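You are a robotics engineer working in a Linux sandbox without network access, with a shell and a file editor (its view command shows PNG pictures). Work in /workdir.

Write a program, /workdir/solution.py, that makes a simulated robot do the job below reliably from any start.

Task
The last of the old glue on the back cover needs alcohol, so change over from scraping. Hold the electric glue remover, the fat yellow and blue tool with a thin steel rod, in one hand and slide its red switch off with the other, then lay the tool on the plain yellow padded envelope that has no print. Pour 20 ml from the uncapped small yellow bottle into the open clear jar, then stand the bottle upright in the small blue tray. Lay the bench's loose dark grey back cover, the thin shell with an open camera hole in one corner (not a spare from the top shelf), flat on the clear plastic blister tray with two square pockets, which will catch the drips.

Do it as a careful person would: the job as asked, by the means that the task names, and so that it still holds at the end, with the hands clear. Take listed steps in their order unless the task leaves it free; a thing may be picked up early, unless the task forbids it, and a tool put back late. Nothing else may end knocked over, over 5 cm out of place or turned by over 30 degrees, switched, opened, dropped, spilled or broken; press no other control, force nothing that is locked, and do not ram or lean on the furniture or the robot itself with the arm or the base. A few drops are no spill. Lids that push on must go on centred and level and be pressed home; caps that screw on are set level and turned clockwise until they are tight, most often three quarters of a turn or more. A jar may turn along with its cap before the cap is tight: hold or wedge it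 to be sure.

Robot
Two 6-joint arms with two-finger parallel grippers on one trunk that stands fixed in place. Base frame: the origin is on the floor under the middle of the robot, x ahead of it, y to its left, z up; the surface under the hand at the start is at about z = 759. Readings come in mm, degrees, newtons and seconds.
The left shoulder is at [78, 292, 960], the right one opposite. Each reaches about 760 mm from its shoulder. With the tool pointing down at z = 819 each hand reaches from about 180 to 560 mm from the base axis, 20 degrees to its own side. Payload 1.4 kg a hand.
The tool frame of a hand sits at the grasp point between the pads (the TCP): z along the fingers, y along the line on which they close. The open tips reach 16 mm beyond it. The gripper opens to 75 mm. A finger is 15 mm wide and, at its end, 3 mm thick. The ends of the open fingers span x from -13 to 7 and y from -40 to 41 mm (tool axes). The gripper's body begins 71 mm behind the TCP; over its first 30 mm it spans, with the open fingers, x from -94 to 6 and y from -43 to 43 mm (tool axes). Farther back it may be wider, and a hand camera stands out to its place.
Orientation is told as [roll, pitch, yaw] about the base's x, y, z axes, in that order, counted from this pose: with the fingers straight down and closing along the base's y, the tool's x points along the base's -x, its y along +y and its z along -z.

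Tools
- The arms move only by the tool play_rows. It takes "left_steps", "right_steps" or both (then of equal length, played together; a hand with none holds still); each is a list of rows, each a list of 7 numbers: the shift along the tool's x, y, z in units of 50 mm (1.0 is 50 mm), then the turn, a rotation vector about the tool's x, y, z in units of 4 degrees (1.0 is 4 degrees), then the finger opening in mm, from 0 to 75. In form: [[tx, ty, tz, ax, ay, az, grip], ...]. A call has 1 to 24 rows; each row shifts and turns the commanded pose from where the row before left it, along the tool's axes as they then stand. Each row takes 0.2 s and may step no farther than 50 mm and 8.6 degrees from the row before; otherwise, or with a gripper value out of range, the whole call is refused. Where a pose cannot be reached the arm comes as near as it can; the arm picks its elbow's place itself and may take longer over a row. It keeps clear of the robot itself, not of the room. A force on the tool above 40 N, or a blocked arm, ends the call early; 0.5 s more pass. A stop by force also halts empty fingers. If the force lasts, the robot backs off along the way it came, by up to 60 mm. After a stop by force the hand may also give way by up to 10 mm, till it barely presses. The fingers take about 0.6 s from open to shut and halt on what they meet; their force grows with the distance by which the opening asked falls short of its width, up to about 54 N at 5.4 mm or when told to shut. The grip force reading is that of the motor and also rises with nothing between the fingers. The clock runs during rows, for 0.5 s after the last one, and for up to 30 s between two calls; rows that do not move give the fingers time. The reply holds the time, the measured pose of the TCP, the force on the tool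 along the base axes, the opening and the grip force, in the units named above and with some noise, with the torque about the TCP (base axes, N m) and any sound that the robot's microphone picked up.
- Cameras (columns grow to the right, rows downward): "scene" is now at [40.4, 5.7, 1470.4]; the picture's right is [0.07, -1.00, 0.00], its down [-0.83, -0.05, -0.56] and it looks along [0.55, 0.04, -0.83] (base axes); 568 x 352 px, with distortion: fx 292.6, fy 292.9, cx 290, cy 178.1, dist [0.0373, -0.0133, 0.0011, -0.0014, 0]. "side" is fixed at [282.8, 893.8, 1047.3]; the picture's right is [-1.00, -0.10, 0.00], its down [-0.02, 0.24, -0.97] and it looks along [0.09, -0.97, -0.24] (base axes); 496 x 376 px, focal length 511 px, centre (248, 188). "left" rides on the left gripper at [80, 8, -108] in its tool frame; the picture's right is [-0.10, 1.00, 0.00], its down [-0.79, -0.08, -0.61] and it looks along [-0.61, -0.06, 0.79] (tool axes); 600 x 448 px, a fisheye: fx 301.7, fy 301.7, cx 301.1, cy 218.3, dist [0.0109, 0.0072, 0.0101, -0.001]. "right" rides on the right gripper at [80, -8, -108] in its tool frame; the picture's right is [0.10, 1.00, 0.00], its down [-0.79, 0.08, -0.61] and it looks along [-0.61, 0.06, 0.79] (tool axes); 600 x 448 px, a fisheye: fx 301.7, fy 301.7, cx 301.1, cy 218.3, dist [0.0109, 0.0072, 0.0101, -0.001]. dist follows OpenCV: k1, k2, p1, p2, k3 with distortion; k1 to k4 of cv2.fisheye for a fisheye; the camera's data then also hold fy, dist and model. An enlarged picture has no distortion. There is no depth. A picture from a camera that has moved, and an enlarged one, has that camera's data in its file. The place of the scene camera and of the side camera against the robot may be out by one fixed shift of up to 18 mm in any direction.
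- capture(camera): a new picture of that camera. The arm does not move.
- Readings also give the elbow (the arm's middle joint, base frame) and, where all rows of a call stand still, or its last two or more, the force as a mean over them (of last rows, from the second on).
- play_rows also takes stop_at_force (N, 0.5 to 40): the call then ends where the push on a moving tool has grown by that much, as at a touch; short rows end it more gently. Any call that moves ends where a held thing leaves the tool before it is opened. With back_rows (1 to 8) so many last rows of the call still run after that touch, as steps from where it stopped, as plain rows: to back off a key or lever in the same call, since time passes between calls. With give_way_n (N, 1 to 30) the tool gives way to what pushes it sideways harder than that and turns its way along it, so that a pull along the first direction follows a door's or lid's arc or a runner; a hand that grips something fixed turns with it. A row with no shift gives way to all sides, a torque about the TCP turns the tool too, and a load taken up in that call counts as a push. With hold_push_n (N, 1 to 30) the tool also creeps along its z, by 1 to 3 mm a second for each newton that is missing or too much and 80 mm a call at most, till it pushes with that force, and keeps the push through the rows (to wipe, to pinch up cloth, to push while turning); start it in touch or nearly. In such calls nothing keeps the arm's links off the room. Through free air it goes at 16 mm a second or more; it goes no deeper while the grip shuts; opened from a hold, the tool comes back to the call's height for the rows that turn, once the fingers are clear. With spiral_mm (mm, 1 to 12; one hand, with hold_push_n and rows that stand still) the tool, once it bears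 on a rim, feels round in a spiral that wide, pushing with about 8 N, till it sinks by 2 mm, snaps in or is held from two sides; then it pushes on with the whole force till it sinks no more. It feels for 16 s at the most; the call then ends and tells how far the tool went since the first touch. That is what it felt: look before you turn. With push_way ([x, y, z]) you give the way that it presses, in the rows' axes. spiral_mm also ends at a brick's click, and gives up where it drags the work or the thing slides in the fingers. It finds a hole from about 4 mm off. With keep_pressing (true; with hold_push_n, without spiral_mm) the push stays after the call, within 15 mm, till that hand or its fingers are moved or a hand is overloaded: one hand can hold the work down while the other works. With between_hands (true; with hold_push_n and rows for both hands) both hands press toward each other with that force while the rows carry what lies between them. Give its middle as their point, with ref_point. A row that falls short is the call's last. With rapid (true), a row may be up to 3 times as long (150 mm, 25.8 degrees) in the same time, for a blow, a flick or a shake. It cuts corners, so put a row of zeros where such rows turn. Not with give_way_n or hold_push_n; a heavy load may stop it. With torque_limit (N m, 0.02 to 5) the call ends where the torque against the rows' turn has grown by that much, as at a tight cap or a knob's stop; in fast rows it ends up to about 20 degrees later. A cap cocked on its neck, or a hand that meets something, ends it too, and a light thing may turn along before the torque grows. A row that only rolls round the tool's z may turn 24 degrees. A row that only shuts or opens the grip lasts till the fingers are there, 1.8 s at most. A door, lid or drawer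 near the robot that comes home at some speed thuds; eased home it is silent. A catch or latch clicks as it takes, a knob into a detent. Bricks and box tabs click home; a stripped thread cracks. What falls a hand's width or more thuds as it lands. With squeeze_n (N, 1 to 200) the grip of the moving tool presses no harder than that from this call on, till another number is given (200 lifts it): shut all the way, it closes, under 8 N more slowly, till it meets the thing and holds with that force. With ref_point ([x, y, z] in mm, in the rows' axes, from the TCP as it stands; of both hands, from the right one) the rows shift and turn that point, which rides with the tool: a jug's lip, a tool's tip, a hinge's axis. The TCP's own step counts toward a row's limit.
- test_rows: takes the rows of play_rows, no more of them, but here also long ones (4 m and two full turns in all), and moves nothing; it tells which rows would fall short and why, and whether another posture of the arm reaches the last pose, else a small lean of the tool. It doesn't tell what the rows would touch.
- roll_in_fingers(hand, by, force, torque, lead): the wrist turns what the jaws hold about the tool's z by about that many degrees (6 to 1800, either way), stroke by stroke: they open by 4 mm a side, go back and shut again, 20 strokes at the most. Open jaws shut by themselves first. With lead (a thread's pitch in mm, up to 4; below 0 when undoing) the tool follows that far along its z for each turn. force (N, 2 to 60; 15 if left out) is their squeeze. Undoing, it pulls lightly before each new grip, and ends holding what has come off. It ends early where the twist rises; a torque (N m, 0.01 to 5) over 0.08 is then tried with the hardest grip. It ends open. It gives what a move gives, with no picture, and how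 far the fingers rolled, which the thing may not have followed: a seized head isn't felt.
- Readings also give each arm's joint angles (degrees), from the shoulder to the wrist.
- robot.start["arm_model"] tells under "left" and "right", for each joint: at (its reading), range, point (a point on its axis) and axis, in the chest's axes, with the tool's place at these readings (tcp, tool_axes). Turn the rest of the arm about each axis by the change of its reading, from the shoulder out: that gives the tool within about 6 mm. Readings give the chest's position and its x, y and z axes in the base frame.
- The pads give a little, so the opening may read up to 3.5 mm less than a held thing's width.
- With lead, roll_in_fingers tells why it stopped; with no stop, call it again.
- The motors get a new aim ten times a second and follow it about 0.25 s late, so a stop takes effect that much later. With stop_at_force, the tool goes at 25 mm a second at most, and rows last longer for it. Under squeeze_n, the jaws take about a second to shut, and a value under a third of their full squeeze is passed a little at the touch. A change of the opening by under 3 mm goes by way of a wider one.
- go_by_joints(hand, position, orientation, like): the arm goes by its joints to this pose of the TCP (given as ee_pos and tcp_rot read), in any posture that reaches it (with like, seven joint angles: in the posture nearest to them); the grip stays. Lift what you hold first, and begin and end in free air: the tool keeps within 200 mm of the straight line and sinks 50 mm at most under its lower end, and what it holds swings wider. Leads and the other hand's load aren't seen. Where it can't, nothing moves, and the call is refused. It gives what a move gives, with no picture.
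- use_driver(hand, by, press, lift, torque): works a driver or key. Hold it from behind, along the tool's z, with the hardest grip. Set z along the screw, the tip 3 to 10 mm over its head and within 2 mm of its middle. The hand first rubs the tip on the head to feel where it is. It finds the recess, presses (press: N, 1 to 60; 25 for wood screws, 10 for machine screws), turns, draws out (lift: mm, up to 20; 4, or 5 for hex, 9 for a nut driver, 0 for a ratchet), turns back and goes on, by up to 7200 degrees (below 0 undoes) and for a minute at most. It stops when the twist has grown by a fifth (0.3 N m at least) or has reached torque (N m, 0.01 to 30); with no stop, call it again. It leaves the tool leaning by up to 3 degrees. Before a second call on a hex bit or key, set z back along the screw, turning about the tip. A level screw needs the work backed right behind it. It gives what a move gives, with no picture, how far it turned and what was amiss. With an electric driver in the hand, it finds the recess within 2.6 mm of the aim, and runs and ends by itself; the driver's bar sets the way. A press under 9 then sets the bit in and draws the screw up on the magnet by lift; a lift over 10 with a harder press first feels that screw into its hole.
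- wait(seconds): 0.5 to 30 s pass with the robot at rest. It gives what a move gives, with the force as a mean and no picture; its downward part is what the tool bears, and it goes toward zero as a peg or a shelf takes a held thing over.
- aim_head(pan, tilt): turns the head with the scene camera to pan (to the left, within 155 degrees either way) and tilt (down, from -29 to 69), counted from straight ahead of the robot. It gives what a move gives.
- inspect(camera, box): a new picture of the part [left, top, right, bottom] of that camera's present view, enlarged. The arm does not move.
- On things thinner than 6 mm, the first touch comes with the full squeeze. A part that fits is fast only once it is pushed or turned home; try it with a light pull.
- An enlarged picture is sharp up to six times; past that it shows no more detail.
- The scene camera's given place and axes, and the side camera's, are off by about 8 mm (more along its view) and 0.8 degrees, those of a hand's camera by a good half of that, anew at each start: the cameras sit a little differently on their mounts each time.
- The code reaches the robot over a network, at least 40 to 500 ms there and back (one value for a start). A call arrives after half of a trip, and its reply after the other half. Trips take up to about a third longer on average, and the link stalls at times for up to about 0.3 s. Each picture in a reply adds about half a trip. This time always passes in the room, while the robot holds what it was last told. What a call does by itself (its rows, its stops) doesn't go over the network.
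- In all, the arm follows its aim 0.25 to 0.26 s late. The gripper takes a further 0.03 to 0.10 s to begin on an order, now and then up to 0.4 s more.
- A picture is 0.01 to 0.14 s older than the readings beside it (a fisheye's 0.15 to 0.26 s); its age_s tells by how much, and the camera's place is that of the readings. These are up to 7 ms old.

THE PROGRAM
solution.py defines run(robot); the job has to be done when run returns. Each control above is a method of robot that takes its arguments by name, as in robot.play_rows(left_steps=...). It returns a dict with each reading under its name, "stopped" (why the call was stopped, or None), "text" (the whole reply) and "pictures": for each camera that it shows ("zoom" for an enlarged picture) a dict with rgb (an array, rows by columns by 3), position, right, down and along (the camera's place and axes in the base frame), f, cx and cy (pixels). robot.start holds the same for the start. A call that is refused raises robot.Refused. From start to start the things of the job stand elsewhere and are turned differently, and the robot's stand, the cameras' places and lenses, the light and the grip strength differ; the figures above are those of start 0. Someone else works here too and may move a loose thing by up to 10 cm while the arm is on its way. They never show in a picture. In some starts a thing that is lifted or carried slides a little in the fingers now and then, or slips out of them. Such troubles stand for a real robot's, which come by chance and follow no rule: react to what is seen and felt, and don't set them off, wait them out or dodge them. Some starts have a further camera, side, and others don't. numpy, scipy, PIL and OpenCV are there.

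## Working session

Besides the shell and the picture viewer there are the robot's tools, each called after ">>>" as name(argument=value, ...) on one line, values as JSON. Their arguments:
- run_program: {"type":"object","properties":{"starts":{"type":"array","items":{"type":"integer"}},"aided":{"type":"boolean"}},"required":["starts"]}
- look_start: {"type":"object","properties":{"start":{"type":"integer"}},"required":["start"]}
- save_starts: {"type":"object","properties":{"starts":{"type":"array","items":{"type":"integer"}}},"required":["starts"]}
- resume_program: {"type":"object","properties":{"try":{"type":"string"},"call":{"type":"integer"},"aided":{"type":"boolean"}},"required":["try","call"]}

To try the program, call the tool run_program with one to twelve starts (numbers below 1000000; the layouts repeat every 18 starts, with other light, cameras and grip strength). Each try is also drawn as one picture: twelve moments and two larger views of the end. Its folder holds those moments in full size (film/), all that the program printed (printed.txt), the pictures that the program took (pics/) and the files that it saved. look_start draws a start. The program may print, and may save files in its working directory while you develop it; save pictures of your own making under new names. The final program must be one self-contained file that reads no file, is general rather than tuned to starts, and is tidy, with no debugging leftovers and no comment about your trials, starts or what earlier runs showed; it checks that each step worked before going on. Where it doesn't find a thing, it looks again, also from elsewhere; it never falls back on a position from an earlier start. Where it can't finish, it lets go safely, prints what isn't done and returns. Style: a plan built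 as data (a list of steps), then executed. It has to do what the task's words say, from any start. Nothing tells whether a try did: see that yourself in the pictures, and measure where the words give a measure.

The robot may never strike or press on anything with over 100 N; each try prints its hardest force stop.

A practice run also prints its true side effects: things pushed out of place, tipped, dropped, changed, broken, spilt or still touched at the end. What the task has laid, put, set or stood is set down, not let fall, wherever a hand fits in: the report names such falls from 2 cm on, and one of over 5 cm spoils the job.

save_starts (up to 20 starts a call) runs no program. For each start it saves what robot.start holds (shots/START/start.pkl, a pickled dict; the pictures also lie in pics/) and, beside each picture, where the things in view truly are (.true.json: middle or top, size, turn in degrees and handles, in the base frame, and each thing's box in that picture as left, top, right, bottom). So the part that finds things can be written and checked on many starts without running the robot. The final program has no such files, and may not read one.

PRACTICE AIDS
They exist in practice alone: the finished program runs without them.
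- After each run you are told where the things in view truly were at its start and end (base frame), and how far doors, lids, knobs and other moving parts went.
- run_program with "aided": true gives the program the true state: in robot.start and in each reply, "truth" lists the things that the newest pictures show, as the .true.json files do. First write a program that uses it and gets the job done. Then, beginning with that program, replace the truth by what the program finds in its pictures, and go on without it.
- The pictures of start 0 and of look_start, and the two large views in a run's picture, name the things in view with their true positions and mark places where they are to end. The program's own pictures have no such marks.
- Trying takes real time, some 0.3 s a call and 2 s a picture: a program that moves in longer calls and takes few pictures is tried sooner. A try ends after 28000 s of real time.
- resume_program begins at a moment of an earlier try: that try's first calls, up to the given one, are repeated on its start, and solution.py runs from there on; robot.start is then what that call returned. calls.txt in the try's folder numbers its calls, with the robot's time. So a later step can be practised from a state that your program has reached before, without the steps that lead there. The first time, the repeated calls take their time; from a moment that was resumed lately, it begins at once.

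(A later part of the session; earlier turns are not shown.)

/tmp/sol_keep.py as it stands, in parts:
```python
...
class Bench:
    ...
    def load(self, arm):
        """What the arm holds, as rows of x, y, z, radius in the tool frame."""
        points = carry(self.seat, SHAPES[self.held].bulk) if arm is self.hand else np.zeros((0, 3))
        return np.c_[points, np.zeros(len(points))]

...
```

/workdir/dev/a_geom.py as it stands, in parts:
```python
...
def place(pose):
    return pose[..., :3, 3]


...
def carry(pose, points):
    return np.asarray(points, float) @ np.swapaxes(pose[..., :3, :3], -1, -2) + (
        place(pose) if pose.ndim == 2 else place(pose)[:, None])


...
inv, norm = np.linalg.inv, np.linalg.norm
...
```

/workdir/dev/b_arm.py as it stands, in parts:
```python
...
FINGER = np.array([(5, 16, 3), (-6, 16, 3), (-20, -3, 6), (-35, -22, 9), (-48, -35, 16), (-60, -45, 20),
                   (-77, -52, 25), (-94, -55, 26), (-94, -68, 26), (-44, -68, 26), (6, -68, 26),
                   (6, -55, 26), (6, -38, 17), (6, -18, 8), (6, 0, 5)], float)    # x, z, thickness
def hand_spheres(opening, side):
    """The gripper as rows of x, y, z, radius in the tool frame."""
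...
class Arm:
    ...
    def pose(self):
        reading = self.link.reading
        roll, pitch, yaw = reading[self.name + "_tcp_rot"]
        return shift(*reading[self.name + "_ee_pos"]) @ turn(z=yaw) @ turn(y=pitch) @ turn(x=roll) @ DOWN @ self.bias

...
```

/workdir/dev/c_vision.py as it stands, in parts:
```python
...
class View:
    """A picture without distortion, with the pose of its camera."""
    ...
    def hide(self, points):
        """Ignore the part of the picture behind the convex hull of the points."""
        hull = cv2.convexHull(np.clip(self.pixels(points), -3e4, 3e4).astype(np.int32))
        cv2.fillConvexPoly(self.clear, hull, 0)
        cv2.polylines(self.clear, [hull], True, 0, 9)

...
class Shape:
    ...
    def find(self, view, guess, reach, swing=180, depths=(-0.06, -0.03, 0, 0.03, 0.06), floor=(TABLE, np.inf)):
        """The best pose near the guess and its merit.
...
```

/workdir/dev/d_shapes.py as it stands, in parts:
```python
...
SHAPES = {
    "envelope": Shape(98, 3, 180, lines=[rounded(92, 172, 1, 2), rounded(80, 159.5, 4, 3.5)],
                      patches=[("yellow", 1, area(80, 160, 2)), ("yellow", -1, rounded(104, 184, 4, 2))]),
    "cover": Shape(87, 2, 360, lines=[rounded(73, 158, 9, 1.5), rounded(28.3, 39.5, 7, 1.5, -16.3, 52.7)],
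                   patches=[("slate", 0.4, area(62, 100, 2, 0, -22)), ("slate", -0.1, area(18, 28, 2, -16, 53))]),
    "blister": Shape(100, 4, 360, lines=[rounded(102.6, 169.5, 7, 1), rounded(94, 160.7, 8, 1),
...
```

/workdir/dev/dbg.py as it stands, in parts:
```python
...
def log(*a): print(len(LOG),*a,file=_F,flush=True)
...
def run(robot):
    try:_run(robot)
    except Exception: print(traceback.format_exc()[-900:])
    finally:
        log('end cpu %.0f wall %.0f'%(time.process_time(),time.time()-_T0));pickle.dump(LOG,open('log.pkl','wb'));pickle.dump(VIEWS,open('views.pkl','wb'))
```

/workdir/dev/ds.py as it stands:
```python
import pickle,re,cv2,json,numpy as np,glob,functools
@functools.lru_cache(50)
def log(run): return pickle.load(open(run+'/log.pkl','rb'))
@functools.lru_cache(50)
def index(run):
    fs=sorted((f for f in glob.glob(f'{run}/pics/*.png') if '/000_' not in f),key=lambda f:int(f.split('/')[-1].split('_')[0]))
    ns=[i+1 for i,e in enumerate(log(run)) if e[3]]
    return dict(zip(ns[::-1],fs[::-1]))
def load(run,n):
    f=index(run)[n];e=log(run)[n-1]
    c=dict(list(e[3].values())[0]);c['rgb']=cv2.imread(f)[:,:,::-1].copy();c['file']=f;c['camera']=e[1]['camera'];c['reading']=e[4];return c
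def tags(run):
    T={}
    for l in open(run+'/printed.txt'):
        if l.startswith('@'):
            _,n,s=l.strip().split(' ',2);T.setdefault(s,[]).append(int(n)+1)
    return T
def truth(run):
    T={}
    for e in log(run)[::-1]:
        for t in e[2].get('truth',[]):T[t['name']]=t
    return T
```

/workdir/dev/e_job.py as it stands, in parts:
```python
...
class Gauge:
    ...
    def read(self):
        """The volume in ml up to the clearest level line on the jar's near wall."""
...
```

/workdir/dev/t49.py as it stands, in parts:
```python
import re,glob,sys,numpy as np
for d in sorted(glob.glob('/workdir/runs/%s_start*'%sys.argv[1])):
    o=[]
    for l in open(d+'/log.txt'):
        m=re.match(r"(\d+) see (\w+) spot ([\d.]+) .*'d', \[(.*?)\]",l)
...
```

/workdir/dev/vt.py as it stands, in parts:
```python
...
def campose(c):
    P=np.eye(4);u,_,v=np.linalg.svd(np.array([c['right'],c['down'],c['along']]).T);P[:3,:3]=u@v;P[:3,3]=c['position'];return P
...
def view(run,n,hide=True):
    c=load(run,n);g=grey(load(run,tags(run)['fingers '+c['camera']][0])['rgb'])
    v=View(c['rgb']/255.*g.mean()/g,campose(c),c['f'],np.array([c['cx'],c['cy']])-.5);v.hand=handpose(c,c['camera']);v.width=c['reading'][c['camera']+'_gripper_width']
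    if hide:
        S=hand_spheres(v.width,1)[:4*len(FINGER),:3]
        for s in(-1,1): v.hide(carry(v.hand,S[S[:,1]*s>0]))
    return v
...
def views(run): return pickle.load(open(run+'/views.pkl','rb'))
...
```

View /tmp/m.png

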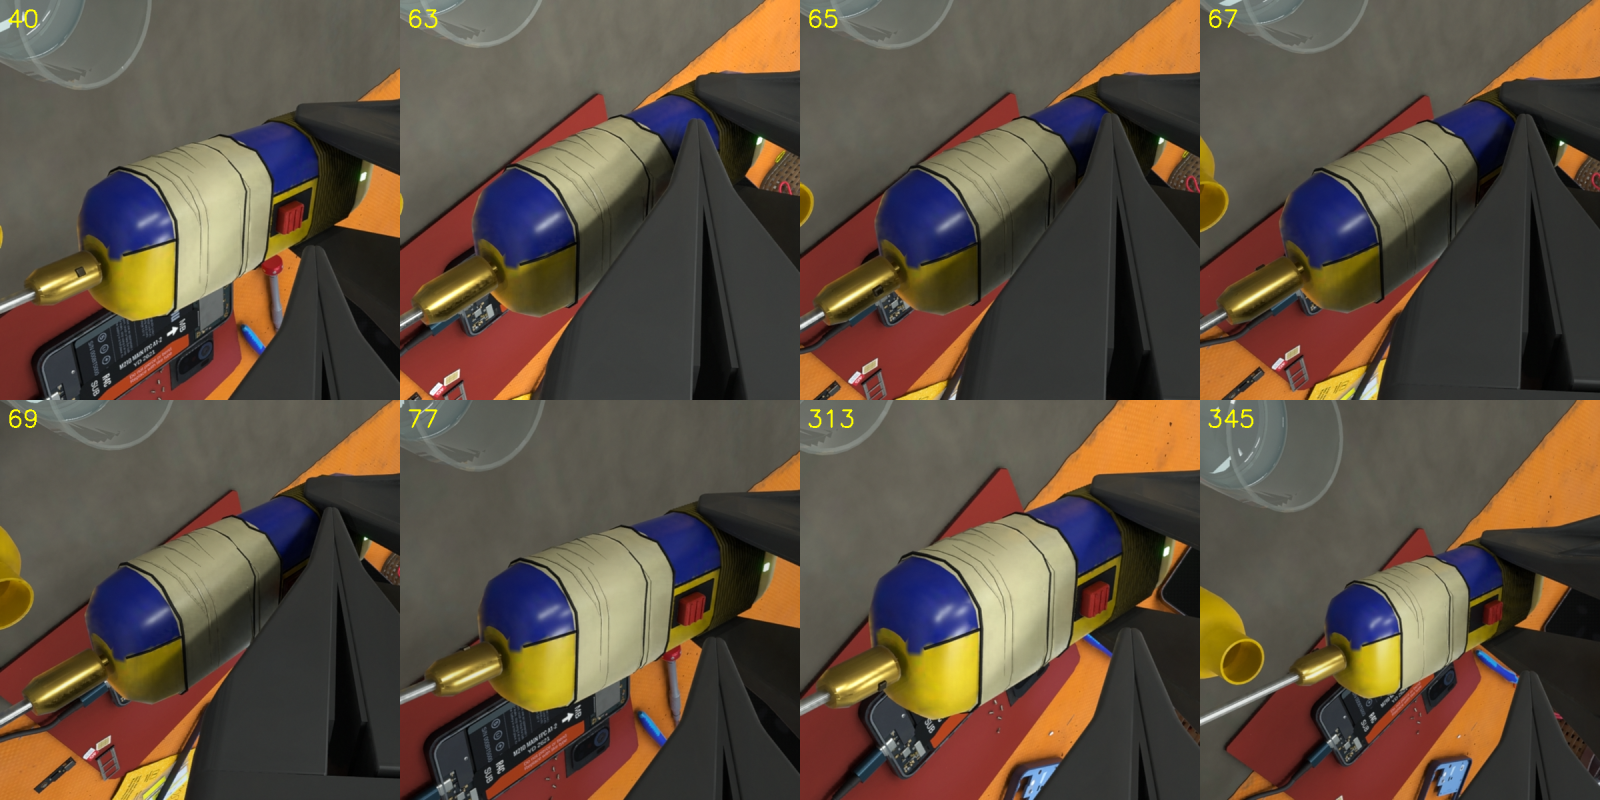

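```bash
cd /workdir/dev; cat vt.py; cat dbg.py; cat c_vision.py
```

```text
import sys;sys.path.insert(0,'/workdir/dev')
from ds import *;from mont import mont
import time
for f in('a_geom','b_arm','c_vision','d_shapes'): exec(open(f'/workdir/dev/{f}.py').read())
np.set_printoptions(suppress=True,precision=2,linewidth=200)
NAMES=dict(envelope='wide padded envelope',cover='phone back cover',blister='two-pocket blister tray',tray='screw tray',jar='alcohol jar',bottle='yellow needle bottle',tool='electric glue remover')
RUNS=[f'/workdir/runs/005_start{i}' for i in range(6)]
def campose(c):
    P=np.eye(4);u,_,v=np.linalg.svd(np.array([c['right'],c['down'],c['along']]).T);P[:3,:3]=u@v;P[:3,3]=c['position'];return P
def grey(rgb):
    p=rgb.reshape(-1,3)[::7]/255.;s=1-p.min(1)/(p.max(1)+1e-3);return np.median(p[(s<.3)&(p.max(1)>.25)&(p.max(1)<.7)],0)
def handpose(c,name):
    r=c['reading'];roll,pitch,yaw=r[name+'_tcp_rot'];return shift(*r[name+'_ee_pos'])@turn(z=yaw)@turn(y=pitch)@turn(x=roll)@DOWN
def view(run,n,hide=True):
    c=load(run,n);g=grey(load(run,tags(run)['fingers '+c['camera']][0])['rgb'])
    v=View(c['rgb']/255.*g.mean()/g,campose(c),c['f'],np.array([c['cx'],c['cy']])-.5);v.hand=handpose(c,c['camera']);v.width=c['reading'][c['camera']+'_gripper_width']
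    if hide:
        S=hand_spheres(v.width,1)[:4*len(FINGER),:3]
        for s in(-1,1): v.hide(carry(v.hand,S[S[:,1]*s>0]))
    return v
def tpose(run,k):
    t=truth(run)[NAMES[k]];return shift(*t['centre'][:2],TABLE+(k=='tool'))@turn(z=t['yaw'])
def draw(v,S,P,col=(0,255,0)):
    im=np.ascontiguousarray((v.rgb[:,:,::-1]*255*(.6+.4*v.clear[...,None])).astype(np.uint8))
    for u in v.pixels(S.dots(P,v)[:,:3]): cv2.circle(im,tuple(int(x*8) for x in np.clip(u,-1e3,1e4)),7,col,-1,cv2.LINE_AA,3)
    return im
def rect(v,P,z,hx,hy,k=4):
    g=np.dstack(np.meshgrid(np.arange(-hx,hx,1/k),-np.arange(-hy,hy,1/k)));g=np.dstack([g,np.full(g.shape[:2],z)])
    return v.sample(v.rgb,v.pixels(carry(P,g)))
def grid(im,hx,hy,k=4,st=10):
    im=np.ascontiguousarray((np.clip(im,0,1)[:,:,::-1]*255).astype(np.uint8));o=im.copy()
    for x in range(-(hx//st)*st,hx,st): cv2.line(o,(int((x+hx)*k),0),(int((x+hx)*k),9999),(0,255,0) if x else (0,0,255),1)
    for y in range(-(hy//st)*st,hy,st): cv2.line(o,(0,int((hy-y)*k)),(9999,int((hy-y)*k)),(0,255,0) if y else (0,0,255),1)
    return cv2.addWeighted(im,.75,o,.25,0)
import pickle,functools
@functools.lru_cache(50)
def views(run): return pickle.load(open(run+'/views.pkl','rb'))
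def reload(run,V,limit=None):
    rgb=load(run,V['n'])['rgb']/255.*V['gain'];cl=cv2.imdecode(V['clear'],0).astype(np.float32)/255
    k=cl.shape[1]/rgb.shape[1];f=V['focal']/k;c=(V['centre']+.5)/k-.5
    k=1 if limit is None else min(1,limit/(f/(inv(V['pose'])@V['P'])[2,3]))
    if k<1: rgb=cv2.resize(rgb,None,fx=k,fy=k,interpolation=cv2.INTER_AREA)
    v=View(rgb,V['pose'],f*k,(c+.5)*k-.5);v.clear=cv2.resize(cl,rgb.shape[1::-1],interpolation=cv2.INTER_NEAREST);return v
def sharp(S,v,P):
    s,at,_,_=v.profiles(S.dots(P,v),np.zeros(1));return s.mean()/max(.3,v.sample(v.clear,at).mean())
def optimise(make,p,steps,data,rounds=3,first=1.5):
    """coordinate descent on edge residuals, jointly with the poses"""
    keys=list(steps);Ps=[P for v,P in data]
    for it in range(rounds):
        S=make(p);Ps=[S.fit(v,P,first=first if it==0 else .8) for (v,_),P in zip(data,Ps)]
        def sc(q):
            S=make(q);return np.mean([sharp(S,v,P) for (v,_),P in zip(data,Ps)])
        for k in keys:
            c=[p[k]+steps[k]*i/(1+it) for i in range(-4,5)];p[k]=c[np.argmax([sc({**p,k:x}) for x in c])]
        print('%.3f'%sc(p),' '.join('%s=%.2f'%kv for kv in p.items()))
    return p,Ps

import sys, pickle, time, traceback, inspect as _i
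np.set_printoptions(suppress=True,precision=1,linewidth=200)
LOG=[];TRUTH={};_F=open('log.txt','w');VIEWS=[];_T0=time.time()
def log(*a): print(len(LOG),*a,file=_F,flush=True)
_call=Link.call
def _logged(self,control,**a):
    r=_call(self,control,**a)
    LOG.append((control,a,{k:v for k,v in r.items() if k!='pictures'},{c:{k:v for k,v in p.items() if k!='rgb'} for c,p in r.get('pictures',{}).items()},dict((k,v) for k,v in self.reading.items() if k not in('pictures','truth','text','arm_model'))))
    extra=[l for l in r['text'].split('\n') if l.split(':')[0] not in r or l.startswith('sound')] if control=='play_rows' else []
    if r['stopped'] or extra: log('  #',control,r['stopped'],extra)
    return r
Link.call=_logged
_follow=Arm.follow
def _f(a,path,opening=None,**o):
    ok=_follow(a,path,opening,**o);r=a.link.reading
    log('   mv',a.name[0],[f.function for f in _i.stack(0)[1:4] if f.function not in('move','w')][0],len(path),'at',place(a.pose),'lag',place(a.pose)-place(a.aim),turning(a.pose@inv(a.aim)),'F',r[a.name+'_contact_force'],'w',a.width,r[a.name+'_finger_force'],'t',r['t'])
    return ok
Arm.follow=_f
def _name(s): return next((k for k,v in [*SHAPES.items(),*(('tool%d'%r,t) for r,t in TOOL_SHAPES.items())] if v is s),'jar' if s.height==64 else 'fingers')
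_merit=Shape.merit;_find=Shape.find;_in=[0]
def _save(s,view,P,m,guess=None):
    n=_name(s);im=np.ascontiguousarray((view.rgb[:,:,::-1]*255*(.6+.4*view.clear[...,None])).astype(np.uint8))
    for u in view.pixels(s.dots(P,view)[:,:3]): cv2.circle(im,tuple(int(x*8) for x in np.clip(u,-1e3,1e4)),7,(0,255,0),-1,cv2.LINE_AA,3)
    cv2.putText(im,'%s %.2f'%(n,m),(5,40),0,.7,(0,255,255),2);cv2.imwrite('v%03d_%s.jpg'%(len(LOG),n),im,[1,80])
    who=[f.function for f in _i.stack(0)[2:9] if f.function not in('match','<genexpr>','w','<lambda>')]
    VIEWS.append(dict(n=len(LOG),name=n,pose=view.pose,focal=view.focal,centre=view.centre,P=P,m=m,guess=guess,who=who,gain=getattr(view,'gain',None),clear=cv2.imencode('.png',(view.clear*255).astype(np.uint8))[1]))
    log('see',n,who[0],'%.2f'%m,place(P),'tilt',P[:2,2]*57.3,'yaw %.1f'%heading(P),'' if guess is None else ('d',np.round(place(P)-place(guess),1).tolist()))
def _m(s,view,P):
    m=_merit(s,view,P)
    if not _in[0] and sys._getframe(1).f_code.co_name!='rank':_save(s,view,P,m)
    return m
def _fd(s,view,guess,*a,**k):
    _in[0]=1;P,m=_find(s,view,guess,*a,**k);_in[0]=0;_save(s,view,P,m,guess);return P,m
Shape.merit=_m;Shape.find=_fd
_view=Camera.view
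def _v(c,*p):
    v=_view(c,*p);v.gain=c.gain;return v
Camera.view=_v
def _wrap(n):
    f=getattr(Job,n)
    def w(j,*a,**k):
        log('>>',n,[x if isinstance(x,(str,int,list)) else getattr(x,'name','') for x in a],'cpu %.0f wall %.0f'%(time.process_time(),time.time()-_T0))
        try: r=f(j,*a,**k)
        except Exception as e:
            log('!!',n,repr(e))
            if not isinstance(e,Trouble):log(traceback.format_exc())
            if n in('take','lay','switch_off','pour'):print(len(LOG),n,e)
            raise
        if n=='check_hold' and j.held:G=inv(j.seat);log('   grip',place(G),'z',G[:3,2]*57.3,'y',G[:3,1]*57.3)
        return r
    setattr(Job,n,w)
for _n in('take','approach','lay','switch_off','pour','survey','check_hold','look','park','meter','sweep','roll_back','clear_away','prepare'):_wrap(_n)
PLAN=[s._replace(action=getattr(Job,s.action.__name__)) for s in PLAN]
_ss=Job.see_switch
def _s2(j,*a):
    t,s=_ss(j,*a);log('switch',str(s)[0],'tip',place(inv(t)@a[0].pose@shift(z=16)));return t,s
Job.see_switch=_s2
_ll=Job.lamp_lit
def _l3(j,p,t):
    r=_ll(j,p,t);log('lamp',str(r)[0],'tip',place(inv(t)@p.pose@shift(z=16)));return r
Job.lamp_lit=_l3
_low=Arm.lower
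def _l2(a,*p):
    h=_low(a,*p);log('lowered %.1f'%h);return h
Arm.lower=_l2
_track=Gauge.track;_read=Gauge.read;_J=[]
def _tr(g,v):
    g.v=v;g.P=_track(g,v);return g.P
def _rd(g):
    j=_J[0]
    try:r=_read(g)
    except Trouble:log('gauge failed');raise
    v=g.v;VIEWS.append(dict(n=len(LOG),name='gauge',pose=v.pose,focal=v.focal,centre=v.centre,P=g.jar,m=g.level,gain=v.gain,clear=cv2.imencode('.png',(v.clear*255).astype(np.uint8))[1]))
    B=j.hand.pose@j.seat;j.last=r-np.median(j.first_volumes or [r]);log('gauge %.2f level %.2f sharp %.2f/%.2f'%(j.last,g.level,g.shape.sharpness(v,g.jar),g.sharpness),'tilt %.1f'%np.degrees(np.arccos(B[2,2])),'t',j.link.reading['t']);return r
Gauge.track=_tr;Gauge.read=_rd
_init=Job.__init__
def _i2(j,r):_J.append(j);_init(j,r)
Job.__init__=_i2
_run=run
def run(robot):
    try:_run(robot)
    except Exception: print(traceback.format_exc()[-900:])
    finally:
        log('end cpu %.0f wall %.0f'%(time.process_time(),time.time()-_T0));pickle.dump(LOG,open('log.pkl','wb'));pickle.dump(VIEWS,open('views.pkl','wb'))


# ---------------------------------------------------------------- pictures and shapes

def rounded(length, width, radius, z=0.0, x=0.0, y=0.0):
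    """A closed, level outline with round corners."""
    angles = (np.arange(49) + 0.5) * np.pi / 24
    circle = np.stack([np.cos(angles), np.sin(angles)], 1)
    flat = radius * circle + np.sign(circle) * [length / 2 - radius, width / 2 - radius] + [x, y]
    return np.c_[flat, np.full(49, z)]


def ring(radius, z):
    return rounded(2 * radius, 2 * radius, radius, z)


def area(length, width, z, x=0.0, y=0.0):
    """Points that fill a level rectangle."""
    xs, ys = (np.linspace(-size / 2, size / 2, int(np.clip(size / 3, 2, 12))) for size in (length, width))
    return np.array([(x + a, y + b, z) for a in xs for b in ys])


def dotted(line, spacing=2.0):
    """Evenly spaced points on a polyline, each with its direction: rows of six numbers."""
    line = np.asarray(line, float)
    lengths = np.r_[0, np.cumsum(norm(np.diff(line, axis=0), axis=1))]
    marks = np.linspace(0, lengths[-1], int(lengths[-1] / spacing) + 2)
    dots = np.stack([np.interp(marks, lengths, line[:, k]) for k in range(3)], 1)
    return np.c_[(dots[1:] + dots[:-1]) / 2, unit(np.diff(dots, axis=0))]


def ramp(values, low, high):
    return np.clip((values - low) / (high - low), 0, 1)


def edge_field(rgb, smooth):
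    """Per pixel, the squared colour gradient as a complex number (two channels)."""
    lab = cv2.GaussianBlur(cv2.cvtColor(rgb, cv2.COLOR_RGB2Lab), (0, 0), 0.8) * np.float32([1, 1.3, 1.3])
    gx, gy = (cv2.Sobel(lab, -1, k, 1 - k, scale=0.125) for k in (1, 0))
    return cv2.GaussianBlur(np.dstack([(gx * gx - gy * gy).sum(2), 2 * (gx * gy).sum(2)]), (0, 0), smooth)


def tint(rgb, colour):
    """How well each pixel of a white-balanced picture has the colour, from 0 to 1."""
    hue, sat, value = cv2.split(cv2.cvtColor(rgb, cv2.COLOR_RGB2HSV))
    if colour in HUES:
        middle, spread, least = HUES[colour]
        return ramp(abs((hue - middle + 180) % 360 - 180), spread + 4, spread) * ramp(sat, least - 0.1, least) * ramp(
            value, 0.12, 0.2)
    if colour == "slate":
        return ramp((rgb[..., 2] - rgb[..., 0]) / (value + 0.05), 0.03, 0.1) * ramp(sat, 0.55, 0.45)
    if colour == "pale":
        return ramp(value, 0.5, 0.62) * ramp(sat, 0.45, 0.35)
    if colour == "glint":
        peaks = cv2.morphologyEx(value, cv2.MORPH_TOPHAT, np.ones((7, 7))) * ramp(sat, 0.35, 0.2)
        return ramp(cv2.GaussianBlur(peaks, (0, 0), 3), 0.015, 0.05)
    return ramp(value, 0.24, 0.16)


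HUES = {"yellow": (49, 11, 0.5), "blue": (224, 20, 0.5), "red": (356, 10, 0.6)}     # hue, spread, saturation


class View:
    """A picture without distortion, with the pose of its camera."""

    def __init__(self, rgb, pose, focal, centre):
        self.rgb, self.pose, self.focal, self.centre = np.clip(rgb, 0, 1).astype(np.float32), pose, focal, centre
        self.clear = np.ones(rgb.shape[:2], np.float32)
        self.edges = edge_field(self.rgb, 1.2)

    def pixels(self, points):
        local = carry(inv(self.pose), points)
        return self.centre + self.focal * local[..., :2] / np.maximum(local[..., 2:], 5.0)

    def at_height(self, pose, height):
        """The pose, stood upright where its line of sight meets that height."""
        ray = place(pose) - place(self.pose)
        return upright(shift(*ray * (height - pose[2, 3]) / ray[2]) @ pose)

    def hide(self, points):
        """Ignore the part of the picture behind the convex hull of the points."""
        hull = cv2.convexHull(np.clip(self.pixels(points), -3e4, 3e4).astype(np.int32))
        cv2.fillConvexPoly(self.clear, hull, 0)
        cv2.polylines(self.clear, [hull], True, 0, 9)

    @staticmethod
    def sample(image, pixels):
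        return cv2.remap(image, np.float32(pixels).reshape(len(pixels), -1, 2), None, cv2.INTER_LINEAR)

    def profiles(self, dots, offsets):
        """Edge strength (0 to 1) across each dot at the offsets (mm), with pixels, normals and scale."""
        at = self.pixels(dots[:, :3])
        normal = unit(self.pixels(dots[:, :3] + 0.1 * dots[:, 3:]) - at)[:, ::-1] * [1, -1]
        scale = self.focal / np.maximum(carry(inv(self.pose), dots[:, :3])[:, 2], 5.0)
        across = at[:, None] + (scale[:, None] * normal)[:, None] * offsets[:, None]
        square = np.stack([normal[:, 0] ** 2 - normal[:, 1] ** 2, 2 * normal[:, 0] * normal[:, 1]], 1)
        field = self.sample(self.edges, across)
        power = 3 * (field * square[:, None]).sum(-1) - 2 * norm(field, axis=-1)
        slope = np.sqrt(np.maximum(power, 0))
        return slope / (slope + 1.5) * self.sample(self.clear, across), at, normal, scale


def stitched(views):
    """One view out of several enlargements of the same camera."""
    focal = min(view.focal for view in views)
    corners = np.array([(corner - view.centre) * focal / view.focal
                        for view in views for corner in (0, view.rgb.shape[1::-1])])
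    centre, (columns, rows) = -corners.min(0), np.ptp(corners, axis=0).astype(int)
    rgb = np.zeros((rows, columns, 3), np.float32)
    for view in views:
        scale = focal / view.focal
        cv2.warpAffine(view.rgb, np.c_[scale * np.eye(2), centre - scale * view.centre], (columns, rows), rgb,
                       borderMode=cv2.BORDER_TRANSPARENT)
    return View(rgb, views[0].pose, focal, centre)


class Camera:
    """Takes enlarged, white-balanced pictures. A hand's camera rides on its arm."""

    def __init__(self, link, name, picture, arm=None):
        self.link, self.name, self.arm, self.gain = link, name, arm, None
        self.focal, self.centre = picture["f"], np.array([picture["cx"], picture["cy"]])
        self.size = np.array(picture["rgb"].shape[1::-1])
        pose = shift(*picture["position"])
        pose[:3, :3] = Rotation.from_matrix(np.array([picture[k] for k in ("right", "down", "along")]).T).as_matrix()
        self.seat = inv(arm.pose) @ pose if arm else pose

    @property
    def pose(self):
        return self.arm.pose @ self.seat if self.arm else self.seat

    def pixels(self, local):
        """Roughly where points, given in the camera's axes, lie in the whole picture."""
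        angle = np.arctan2(norm(local[..., :2], axis=-1), local[..., 2])[..., None]
        return self.centre + self.focal * unit(local[..., :2]) * (angle if self.arm else np.tan(angle.clip(0, 1.4)))

    def share_seen(self, hands, points, blockers):
        """For each pose of the hand, how much of the points is in the picture and not behind the blockers."""
        clear = np.zeros(self.size[::-1], np.uint8)
        cv2.circle(clear, tuple(map(int, self.centre)), int(self.focal), 1, -1)
        clear[:6] = clear[-6:] = clear[:, :6] = clear[:, -6:] = 0
        for blocker in blockers:
            cv2.fillConvexPoly(clear, cv2.convexHull(self.pixels(carry(inv(self.seat), blocker)).astype(np.int32)), 0)
        return View.sample(clear, self.pixels(carry(inv(hands @ self.seat), points))).mean(1)

    def view(self, points, margin=0.0):
        """An enlargement of the part of the picture that holds the points, with at most 4 pixels to the mm."""
        spread = margin * np.vstack([np.diag([1, 1, 0.3]), np.diag([-1, -1, -0.3])])
        local = carry(inv(self.pose), (points[:, None] + spread).reshape(-1, 3))
        at = self.pixels(local)
        if self.arm:
            at = np.clip(at, self.centre - 0.85 * self.focal, self.centre + 0.85 * self.focal)
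        low = np.clip(at.min(0), 0, self.size - 60)
        high = np.clip(at.max(0), low + 60, self.size)
        picture = self.link.call("inspect", camera=self.name, box=[int(v) for v in (*low, *high)])["pictures"]["zoom"]
        rgb = picture["rgb"] / 255.0
        if self.gain is None:
            bright = rgb.max(2)
            self.gain = 0.38 / np.median(rgb[(rgb.min(2) > 0.7 * bright) & (bright > np.percentile(bright, 35))], 0)
        scale = min(1.0, 4 * max(local[:, 2].mean(), 100) / picture["f"])
        rgb = cv2.resize(rgb * self.gain, None, fx=scale, fy=scale, interpolation=cv2.INTER_AREA)
        return View(rgb, self.pose, scale * picture["f"], scale * np.array([picture["cx"], picture["cy"]]) - 0.5)


class Shape:
    """What a thing looks like, with the origin in the middle of its foot.

    lines are always visible, bands lie on the first solid, solids are convex and show their outline;
    patches are (colour, weight, points); the shape repeats after `turns` degrees (0 if round);
    extra points only count for keeping clear of things.
    """

    def __init__(self, radius, height, turns, lines=(), bands=(), solids=(), patches=(), extra=()):
        self.radius, self.height, self.turns, self.solids, self.patches = radius, height, turns, solids, patches
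        self.lines, self.bands = (np.vstack([np.zeros((0, 6))] + [dotted(line) for line in group])
                                  for group in (lines, bands))
        self.points = np.vstack([self.lines[::3, :3], *(solid[::2] for solid in solids)])
        self.bulk = np.vstack([self.points[::3], *extra])

    def dots(self, pose, view):
        """The edges that the view should show of the thing at this pose, in the base frame."""
        eye, parts = place(inv(pose) @ view.pose), [self.lines]
        if len(self.bands):
            hull = ConvexHull(self.solids[0]).equations
            outward = hull[(self.bands[:, :3] @ hull[:, :3].T + hull[:, 3]).argmax(1), :3]
            parts.append(self.bands[(outward * unit(eye - self.bands[:, :3])).sum(1) > 0.2])
        for solid in self.solids:
            corners = cv2.convexHull(np.float32(view.pixels(carry(pose, solid))), returnPoints=False)[:, 0]
            parts.append(dotted(solid[np.r_[corners, corners[0]]]))
        dots = np.vstack(parts)
        return np.c_[carry(pose, dots[:, :3]), dots[:, 3:] @ pose[:3, :3].T]

    def search(self, view, guess, reach, swing, count):
        """Likely (score, pose) within reach (x, y) and swing of the guess, from the view flattened layer by layer."""
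        cell, pad = 2.0, int(self.radius / 2) + 14
        xs, ys = (cell * np.arange(-(size // cell) - pad, size // cell + pad + 1) for size in np.broadcast_to(reach, 2))
        fine = np.dstack(np.meshgrid(*(v[0] + cell * (np.arange(2 * len(v)) / 2 - 0.25) for v in (xs, ys))))

        def layer(image, z, measure):
            pixels = view.pixels(carry(guess, np.dstack([fine, np.full(fine.shape[:2], z)])))
            clear = cv2.erode(view.sample(view.clear, pixels), np.ones((5, 5)))
            return [cv2.GaussianBlur(cv2.resize(part * clear, (len(xs), len(ys)), interpolation=cv2.INTER_AREA),
                                     (0, 0), 0.9) for part in cv2.split(measure(view.sample(image, pixels)))]

        def directions(rgb):
            field = edge_field(rgb, 1.0)
            return field / (norm(field, axis=2, keepdims=True) + 1.0)

        terms = [(layer(tint(view.rgb, colour), points[:, 2].mean(), np.asarray)[0], points, weight / len(points), None)
                 for colour, weight, points in self.patches]
        levels = np.round(self.lines[:, 2] / 6)
        for dots in (self.lines[levels == level] for level in np.unique(levels)):
            parts = layer(cv2.GaussianBlur(view.rgb, (0, 0), 0.7), dots[:, 2].mean(), directions)
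            terms += [(part, dots, 2 / len(self.lines), wave) for part, wave in zip(parts, (np.cos, np.sin))]
        best, best_yaw = np.full((len(ys), len(xs)), -9.0, np.float32), np.zeros((len(ys), len(xs)))
        swing = min(swing, self.turns / 2)
        for yaw in np.arange(-swing, max(swing, 1), 5):
            score = 0
            for image, points, weight, wave in terms:
                if wave:
                    weight = weight * wave(2 * (np.arctan2(points[:, 4], points[:, 3]) + np.radians(yaw + 90)))
                cells = np.round(carry(turn(z=yaw), points[:, :3]) / cell).astype(int) + pad
                kernel = np.zeros((2 * pad + 1, 2 * pad + 1), np.float32)
                np.add.at(kernel, (cells[:, 1], cells[:, 0]), weight)
                score = score + cv2.filter2D(image, -1, kernel, borderType=cv2.BORDER_CONSTANT)
            best_yaw[score > best], best = yaw, np.maximum(best, score)
        best, best_yaw, found = best[pad:-pad, pad:-pad].copy(), best_yaw[pad:-pad, pad:-pad], []
        for _ in range(count):
            row, column = np.unravel_index(best.argmax(), best.shape)
            pose = guess @ shift(xs[column + pad], ys[row + pad]) @ turn(z=best_yaw[row, column])
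            found.append((best[row, column], pose))
            cv2.circle(best, (int(column), int(row)), 6, -9.0, -1)
        return found

    def find(self, view, guess, reach, swing=180, depths=(-0.06, -0.03, 0, 0.03, 0.06), floor=(TABLE, np.inf)):
        """The best pose near the guess and its merit.

        depths are the changes of distance to try, as fractions; floor is the height at which it should stand,
        with its doubt.
        """
        ray = place(guess) - place(view.pose)
        found = [item for depth in depths for item in self.search(view, shift(*ray * depth) @ guess, reach, swing, 4)]
        fits = [self.fit(view, pose) for _, pose in sorted(found, key=lambda item: -item[0])[:8]]
        best = max(fits + [self.fit(view, guess, (8, 8, 5, 2, 2, 3))],
                   key=lambda pose: self.rank(view, pose) - ((pose[2, 3] - floor[0]) / floor[1]) ** 2)
        return best, self.merit(view, best)

    def fit(self, view, start, doubt=(30, 30, 10, 3, 3, 20), first=4.0):
        """Lay the edges on the picture's; doubt tells how far the start may be off (mm, degrees, own axes)."""
        doubt, state = np.array(doubt, float), np.zeros(6)

        def posed(values):
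            return start @ shift(*values[:3]) @ turn(*values[3:])

        for spread in np.repeat(np.geomspace(first, 0.5, 6), 2):
            pose, offsets = posed(state), spread * np.linspace(-2.2, 2.2, 45)
            dots = self.dots(pose, view)
            strength, at, normal, scale = view.profiles(dots, offsets)
            peaks = strength * (strength >= np.maximum(np.roll(strength, 1, 1), np.roll(strength, -1, 1)))
            peaks = peaks[:, 1:-1] ** 2 * np.exp(-(offsets[1:-1] / spread) ** 2 / 2)
            gaps, trust = offsets[1:-1][peaks.argmax(1)], ramp(peaks.max(1), 0.02, 0.3)
            own = carry(inv(pose), dots[:, :3])
            slopes = np.stack([((view.pixels(carry(posed(state + nudge), own)) - at) * normal).sum(1) / scale / 0.01
                               for nudge in 0.01 * np.eye(6)], 1)
            step = np.zeros(6)
            for _ in range(4):
                weights = trust / (1 + ((gaps - slopes @ step) / (0.5 * spread)) ** 2) / (2 * spread ** 2)
                step = np.linalg.solve(slopes.T * weights @ slopes + np.diag(doubt ** -2),
                                       slopes.T @ (weights * gaps) - state / doubt ** 2)
            state += step
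        return posed(state)

    def rank(self, view, pose):
        """Like the merit, but it tells an exact fit from a near one."""
        return self.merit(view, pose) * (1 + self.sharpness(view, pose))

    def sharpness(self, view, pose):
        """The mean strength of the picture's edges right under the shape's."""
        return view.profiles(self.dots(pose, view), np.zeros(1))[0].mean()

    def merit(self, view, pose):
        """From 0 to 1: how much of the edges and colours the view confirms at this pose."""
        strength, at, _, scale = view.profiles(self.dots(pose, view), np.linspace(-0.7, 0.7, 9))
        seen = view.sample(view.clear, at)[:, 0]
        edges = ramp(strength.max(1), 0.25, 0.45) @ seen / max(seen.sum(), 0.55 * len(seen))
        agree = total = 1e-6
        for colour, weight, points in self.patches:
            at = view.pixels(carry(pose, points))
            seen, has = (view.sample(image, at)[:, 0] for image in (view.clear, tint(view.rgb, colour)))
            agree += abs(weight) * np.mean(seen * (has if weight > 0 else 1 - has))
            total += abs(weight) * np.mean(seen)
        return edges * agree / total
```

```bash
cd /workdir/dev; cat > t50.py <<'E'
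from vt import *
import glob,re
from multiprocessing import Pool
def one(run):
    out=[];L=open(run+'/log.txt').read().split('\n');Vs=views(run)
    fing=[V for V in Vs if V['name']=='fingers']
    low=None;S=SHAPES['tool'];line=''
    for l in L:
        w=l.split()
        if len(w)<3: continue
        if w[1]=='lowered': low=w[2];new=True
        if w[1]=='switch' and line: out.append(line+' => '+w[2]);line=''
        if w[1]=='lamp':
            n=int(w[0]);c=load(run,n);V=[V for V in Vs if V['n']<n and 'see_switch' in V['who']][-1]
            F=fing[c['camera']=='right'];seat=inv(F['P'])@F['pose']
            v=view(run,n,False);k=min(1,4*130/v.focal)
            v=View(cv2.resize(v.rgb,None,fx=k,fy=k,interpolation=cv2.INTER_AREA),v.pose,v.focal*k,(v.centre+.5)*k-.5);hand=v.pose@inv(seat)
            H=hand_spheres(0,1)[:4*len(FINGER),:3];v.hide(carry(hand,H))
            c0=load(run,V['n']);guess=campose(c0)@inv(V['pose'])@V['P']
            P,m=S.find(v,guess,25,15);t=carry(inv(P)@hand,[-3,0,16]);cam=place(inv(P)@v.pose)
            if new: line='%s %s low %s cam%+d:'%(run[-11:],c['camera'][0],low,np.sign(cam[1]));new=False
            line+=' [%.0f %.0f %.0f m%.2f %s]'%(*t,m,w[2])
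    return out
runs=[r for p in sys.argv[1:] for r in sorted(glob.glob('/workdir/runs/%s_start*'%p))]
for o in Pool(4).imap(one,runs):
    for l in o: print(l)
E
nproc; OMP_NUM_THREADS=1 timeout 560 python t50.py 013 014 016
```

```text
2multiprocessing.pool.RemoteTraceback: 
"""
Traceback (most recent call last):
  File "/workdir/dev/t50.py", line 16, in one
    v=view(run,n,False);k=min(1,4*130/v.focal)
  File "/workdir/dev/vt.py", line 15, in view
    c=load(run,n);g=grey(load(run,tags(run)['fingers '+c['camera']][0])['rgb'])
                                  ~~~~~~~~~^^^^^^^^^^^^^^^^^^^^^^^^
KeyError: 'fingers right'
"""

The above exception was the direct cause of the following exception:

Traceback (most recent call last):
  File "/workdir/dev/t50.py", line 25, in <module>
    for o in Pool(4).imap(one,runs):
             ~~~~~~~~~~~~^^^^^^^^^^
KeyError: 'fingers right'
```

```bash
cd /workdir/dev; sed -i "s|v=view(run,n,False);k=min|v=View(c['rgb']/255.*V['gain'],campose(c),c['f'],np.array([c['cx'],c['cy']])-.5);k=min|; s/Pool(4)/Pool(2)/" t50.py; OMP_NUM_THREADS=1 timeout 560 python t50.py 013 014 016
```

```text
013_start23 r low -1.5 cam-1: [0 -0 24 m0.51 T] [-3 -1 24 m0.46 F] => T
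013_start24 r low -2.2 cam-1: [2 -0 25 m0.62 T] [-4 1 24 m0.59 F] => T
013_start27 r low -3.5 cam-1: [5 -0 24 m0.52 T] [4 -0 24 m0.50 T] [3 -0 24 m0.48 T] [-19 6 16 m0.15 F] => T
013_start29 r low -1.0 cam-1: [2 -0 25 m0.52 T] [0 0 25 m0.52 T] [-7 1 24 m0.45 F] => T
013_start30 r low -1.4 cam-1: [-0 -1 24 m0.54 T] [-4 -2 24 m0.48 F] => T
013_start31 r low -2.0 cam-1: [1 1 24 m0.52 T] [1 0 25 m0.49 F] => T
014_start32 r low -2.4 cam-1: [1 0 24 m0.48 T] [-3 1 25 m0.50 F] => T
014_start33 r low -2.6 cam-1: [-3 -1 24 m0.50 F] => T
014_start34 r low -1.9 cam-1: [-0 -3 24 m0.43 T] [-3 -2 24 m0.40 F] => T
014_start35 r low -1.8 cam-1: [1 -0 24 m0.50 T] [-3 -2 24 m0.43 F] => T
014_start36 r low -1.2 cam-1: [2 -0 25 m0.51 T] [-3 -0 24 m0.46 F] => T
014_start37 r low -1.2 cam-1: [2 -1 25 m0.45 T] [-3 -2 25 m0.44 F] => T
014_start38 r low -1.3 cam-1: [-3 -3 25 m0.41 F] => T
014_start39 r low -1.4 cam-1: [1 1 24 m0.61 T] [-4 0 25 m0.53 F] => T
014_start40 r low -1.7 cam-1: [-3 -3 24 m0.47 F] => T
014_start41 r low -3.4 cam-1: [-3 2 24 m0.53 F] => T
016_start42 r low -2.2 cam-1: [-1 1 24 m0.53 F] => T
016_start43 r low -1.9 cam-1: [2 1 25 m0.55 T] [-1 1 24 m0.54 F] => T
016_start44 r low -2.6 cam-1: [-2 -1 24 m0.43 F] => T
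016_start45 r low -3.3 cam-1: [4 -1 24 m0.53 T] [3 -1 24 m0.53 T] [1 -0 24 m0.46 F] => T
016_start46 r low -0.8 cam-1: [2 -2 24 m0.46 T] [-3 -2 24 m0.42 F] => T
016_start47 r low -0.8 cam-1: [2 -0 25 m0.57 T] [0 1 24 m0.59 T] [-4 0 25 m0.54 F] => T
016_start48 r low -2.4 cam-1: [5 1 24 m0.55 T] [3 1 24 m0.54 T] [3 1 24 m0.49 T] [-1 1 27 m0.23 F] => T
016_start49 r low -2.7 cam-1: [2 0 24 m0.53 T] [-3 -0 24 m0.48 F] => T
016_start50 r low -3.4 cam-1: [2 1 25 m0.51 T] [-3 0 25 m0.46 F] => T
016_start51 r low -11.8 cam-1: [-8 -8 16 m0.08 T] [-14 -9 16 m0.04 T] [-20 -7 16 m0.11 T] [-21 -7 16 m0.10 T] => F
016_start51 r low -11.9 cam-1: [-22 -8 16 m0.06 T] [-22 -8 15 m0.15 T] => F
016_start51 r low -13.1 cam-1: [-8 -8 16 m0.06 T] [-13 -7 16 m0.07 T] [-20 -6 16 m0.14 T] [-22 -6 16 m0.21 F] => F
016_start51 r low -12.4 cam-1: [-22 -7 16 m0.22 T] => F
016_start51 r low -12.3 cam-1: [-7 -8 16 m0.09 T] [-12 -8 16 m0.04 T] [-14 -8 17 m0.14 T] [-21 -7 16 m0.28 F] => T
```

```bash
cd /workdir/dev; sed 's/S.find(v,guess,25,15)/S.find(v,guess,30,15,depths=np.linspace(-.1,.25,8))/; s/m,w\[2\])/m,w[2]);line+=str(np.round(turning(inv(guess)@P)))/' t50.py > t51.py; sed -i "s|'/workdir/runs/%s_start\*'%p|'/workdir/runs/%s'%p|" t51.py; OMP_NUM_THREADS=1 timeout 560 python t51.py 016_start51 016_start50; python - <<'E'
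import cv2,glob,numpy as np
fs=sorted(glob.glob('/workdir/runs/016_start51/film/*'));print(fs)
ims=[cv2.imread(f) for f in fs[1:5]]
ims=[cv2.resize(i,(800,496),interpolation=cv2.INTER_CUBIC) for i in ims]
cv2.imwrite('/tmp/m.png',np.vstack([np.hstack(ims[:2]),np.hstack(ims[2:])]))
E
```

```text
016_start51 r low -11.8 cam-1: [-8 -8 16 m0.08 T][ 1.  1. -0.] [-14 -9 16 m0.04 T][ 1.  1. -0.] [-20 -7 16 m0.11 T][ 1.  1. -0.] [-21 -7 16 m0.10 T][ 1.  1. -0.] => F
016_start51 r low -11.9 cam-1: [-12 -17 31 m0.08 T][ -0.  -0. -23.] [-22 -8 15 m0.15 T][ 0.  2. -0.] => F
016_start51 r low -13.1 cam-1: [-8 -8 16 m0.06 T][ 0.  1. -0.] [-13 -7 16 m0.07 T][ 1.  1. -0.] [-20 -6 16 m0.14 T][ 0.  1. -0.] [-22 -6 16 m0.21 F][ 0.  1. -0.] => F
016_start51 r low -12.4 cam-1: [-22 -7 16 m0.22 T][ 0.  1. -0.] => F
016_start51 r low -12.3 cam-1: [-7 -8 16 m0.09 T][ 1.  1. -1.] [3 7 34 m0.06 T][-1. -0. 28.] [-14 -8 17 m0.14 T][ 1.  1. -1.] [-21 -7 16 m0.28 F][ 0.  1. -1.] => T
016_start50 r low -3.4 cam-1: [2 1 25 m0.51 T][ 0.  1. -0.] [-3 0 25 m0.46 F][0. 2. 0.] => T
['/workdir/runs/016_start51/film/00_0s.png', '/workdir/runs/016_start51/film/01_61s.png', '/workdir/runs/016_start51/film/02_99s.png', '/workdir/runs/016_start51/film/03_124s.png', '/workdir/runs/016_start51/film/04_158s.png', '/workdir/runs/016_start51/film/05_226s.png', '/workdir/runs/016_start51/film/06_281s.png', '/workdir/runs/016_start51/film/07_387s.png', '/workdir/runs/016_start51/film/08_482s.png', '/workdir/runs/016_start51/film/09_606s.png', '/workdir/runs/016_start51/film/10_841s.png', '/workdir/runs/016_start51/film/11_922s.png']
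```

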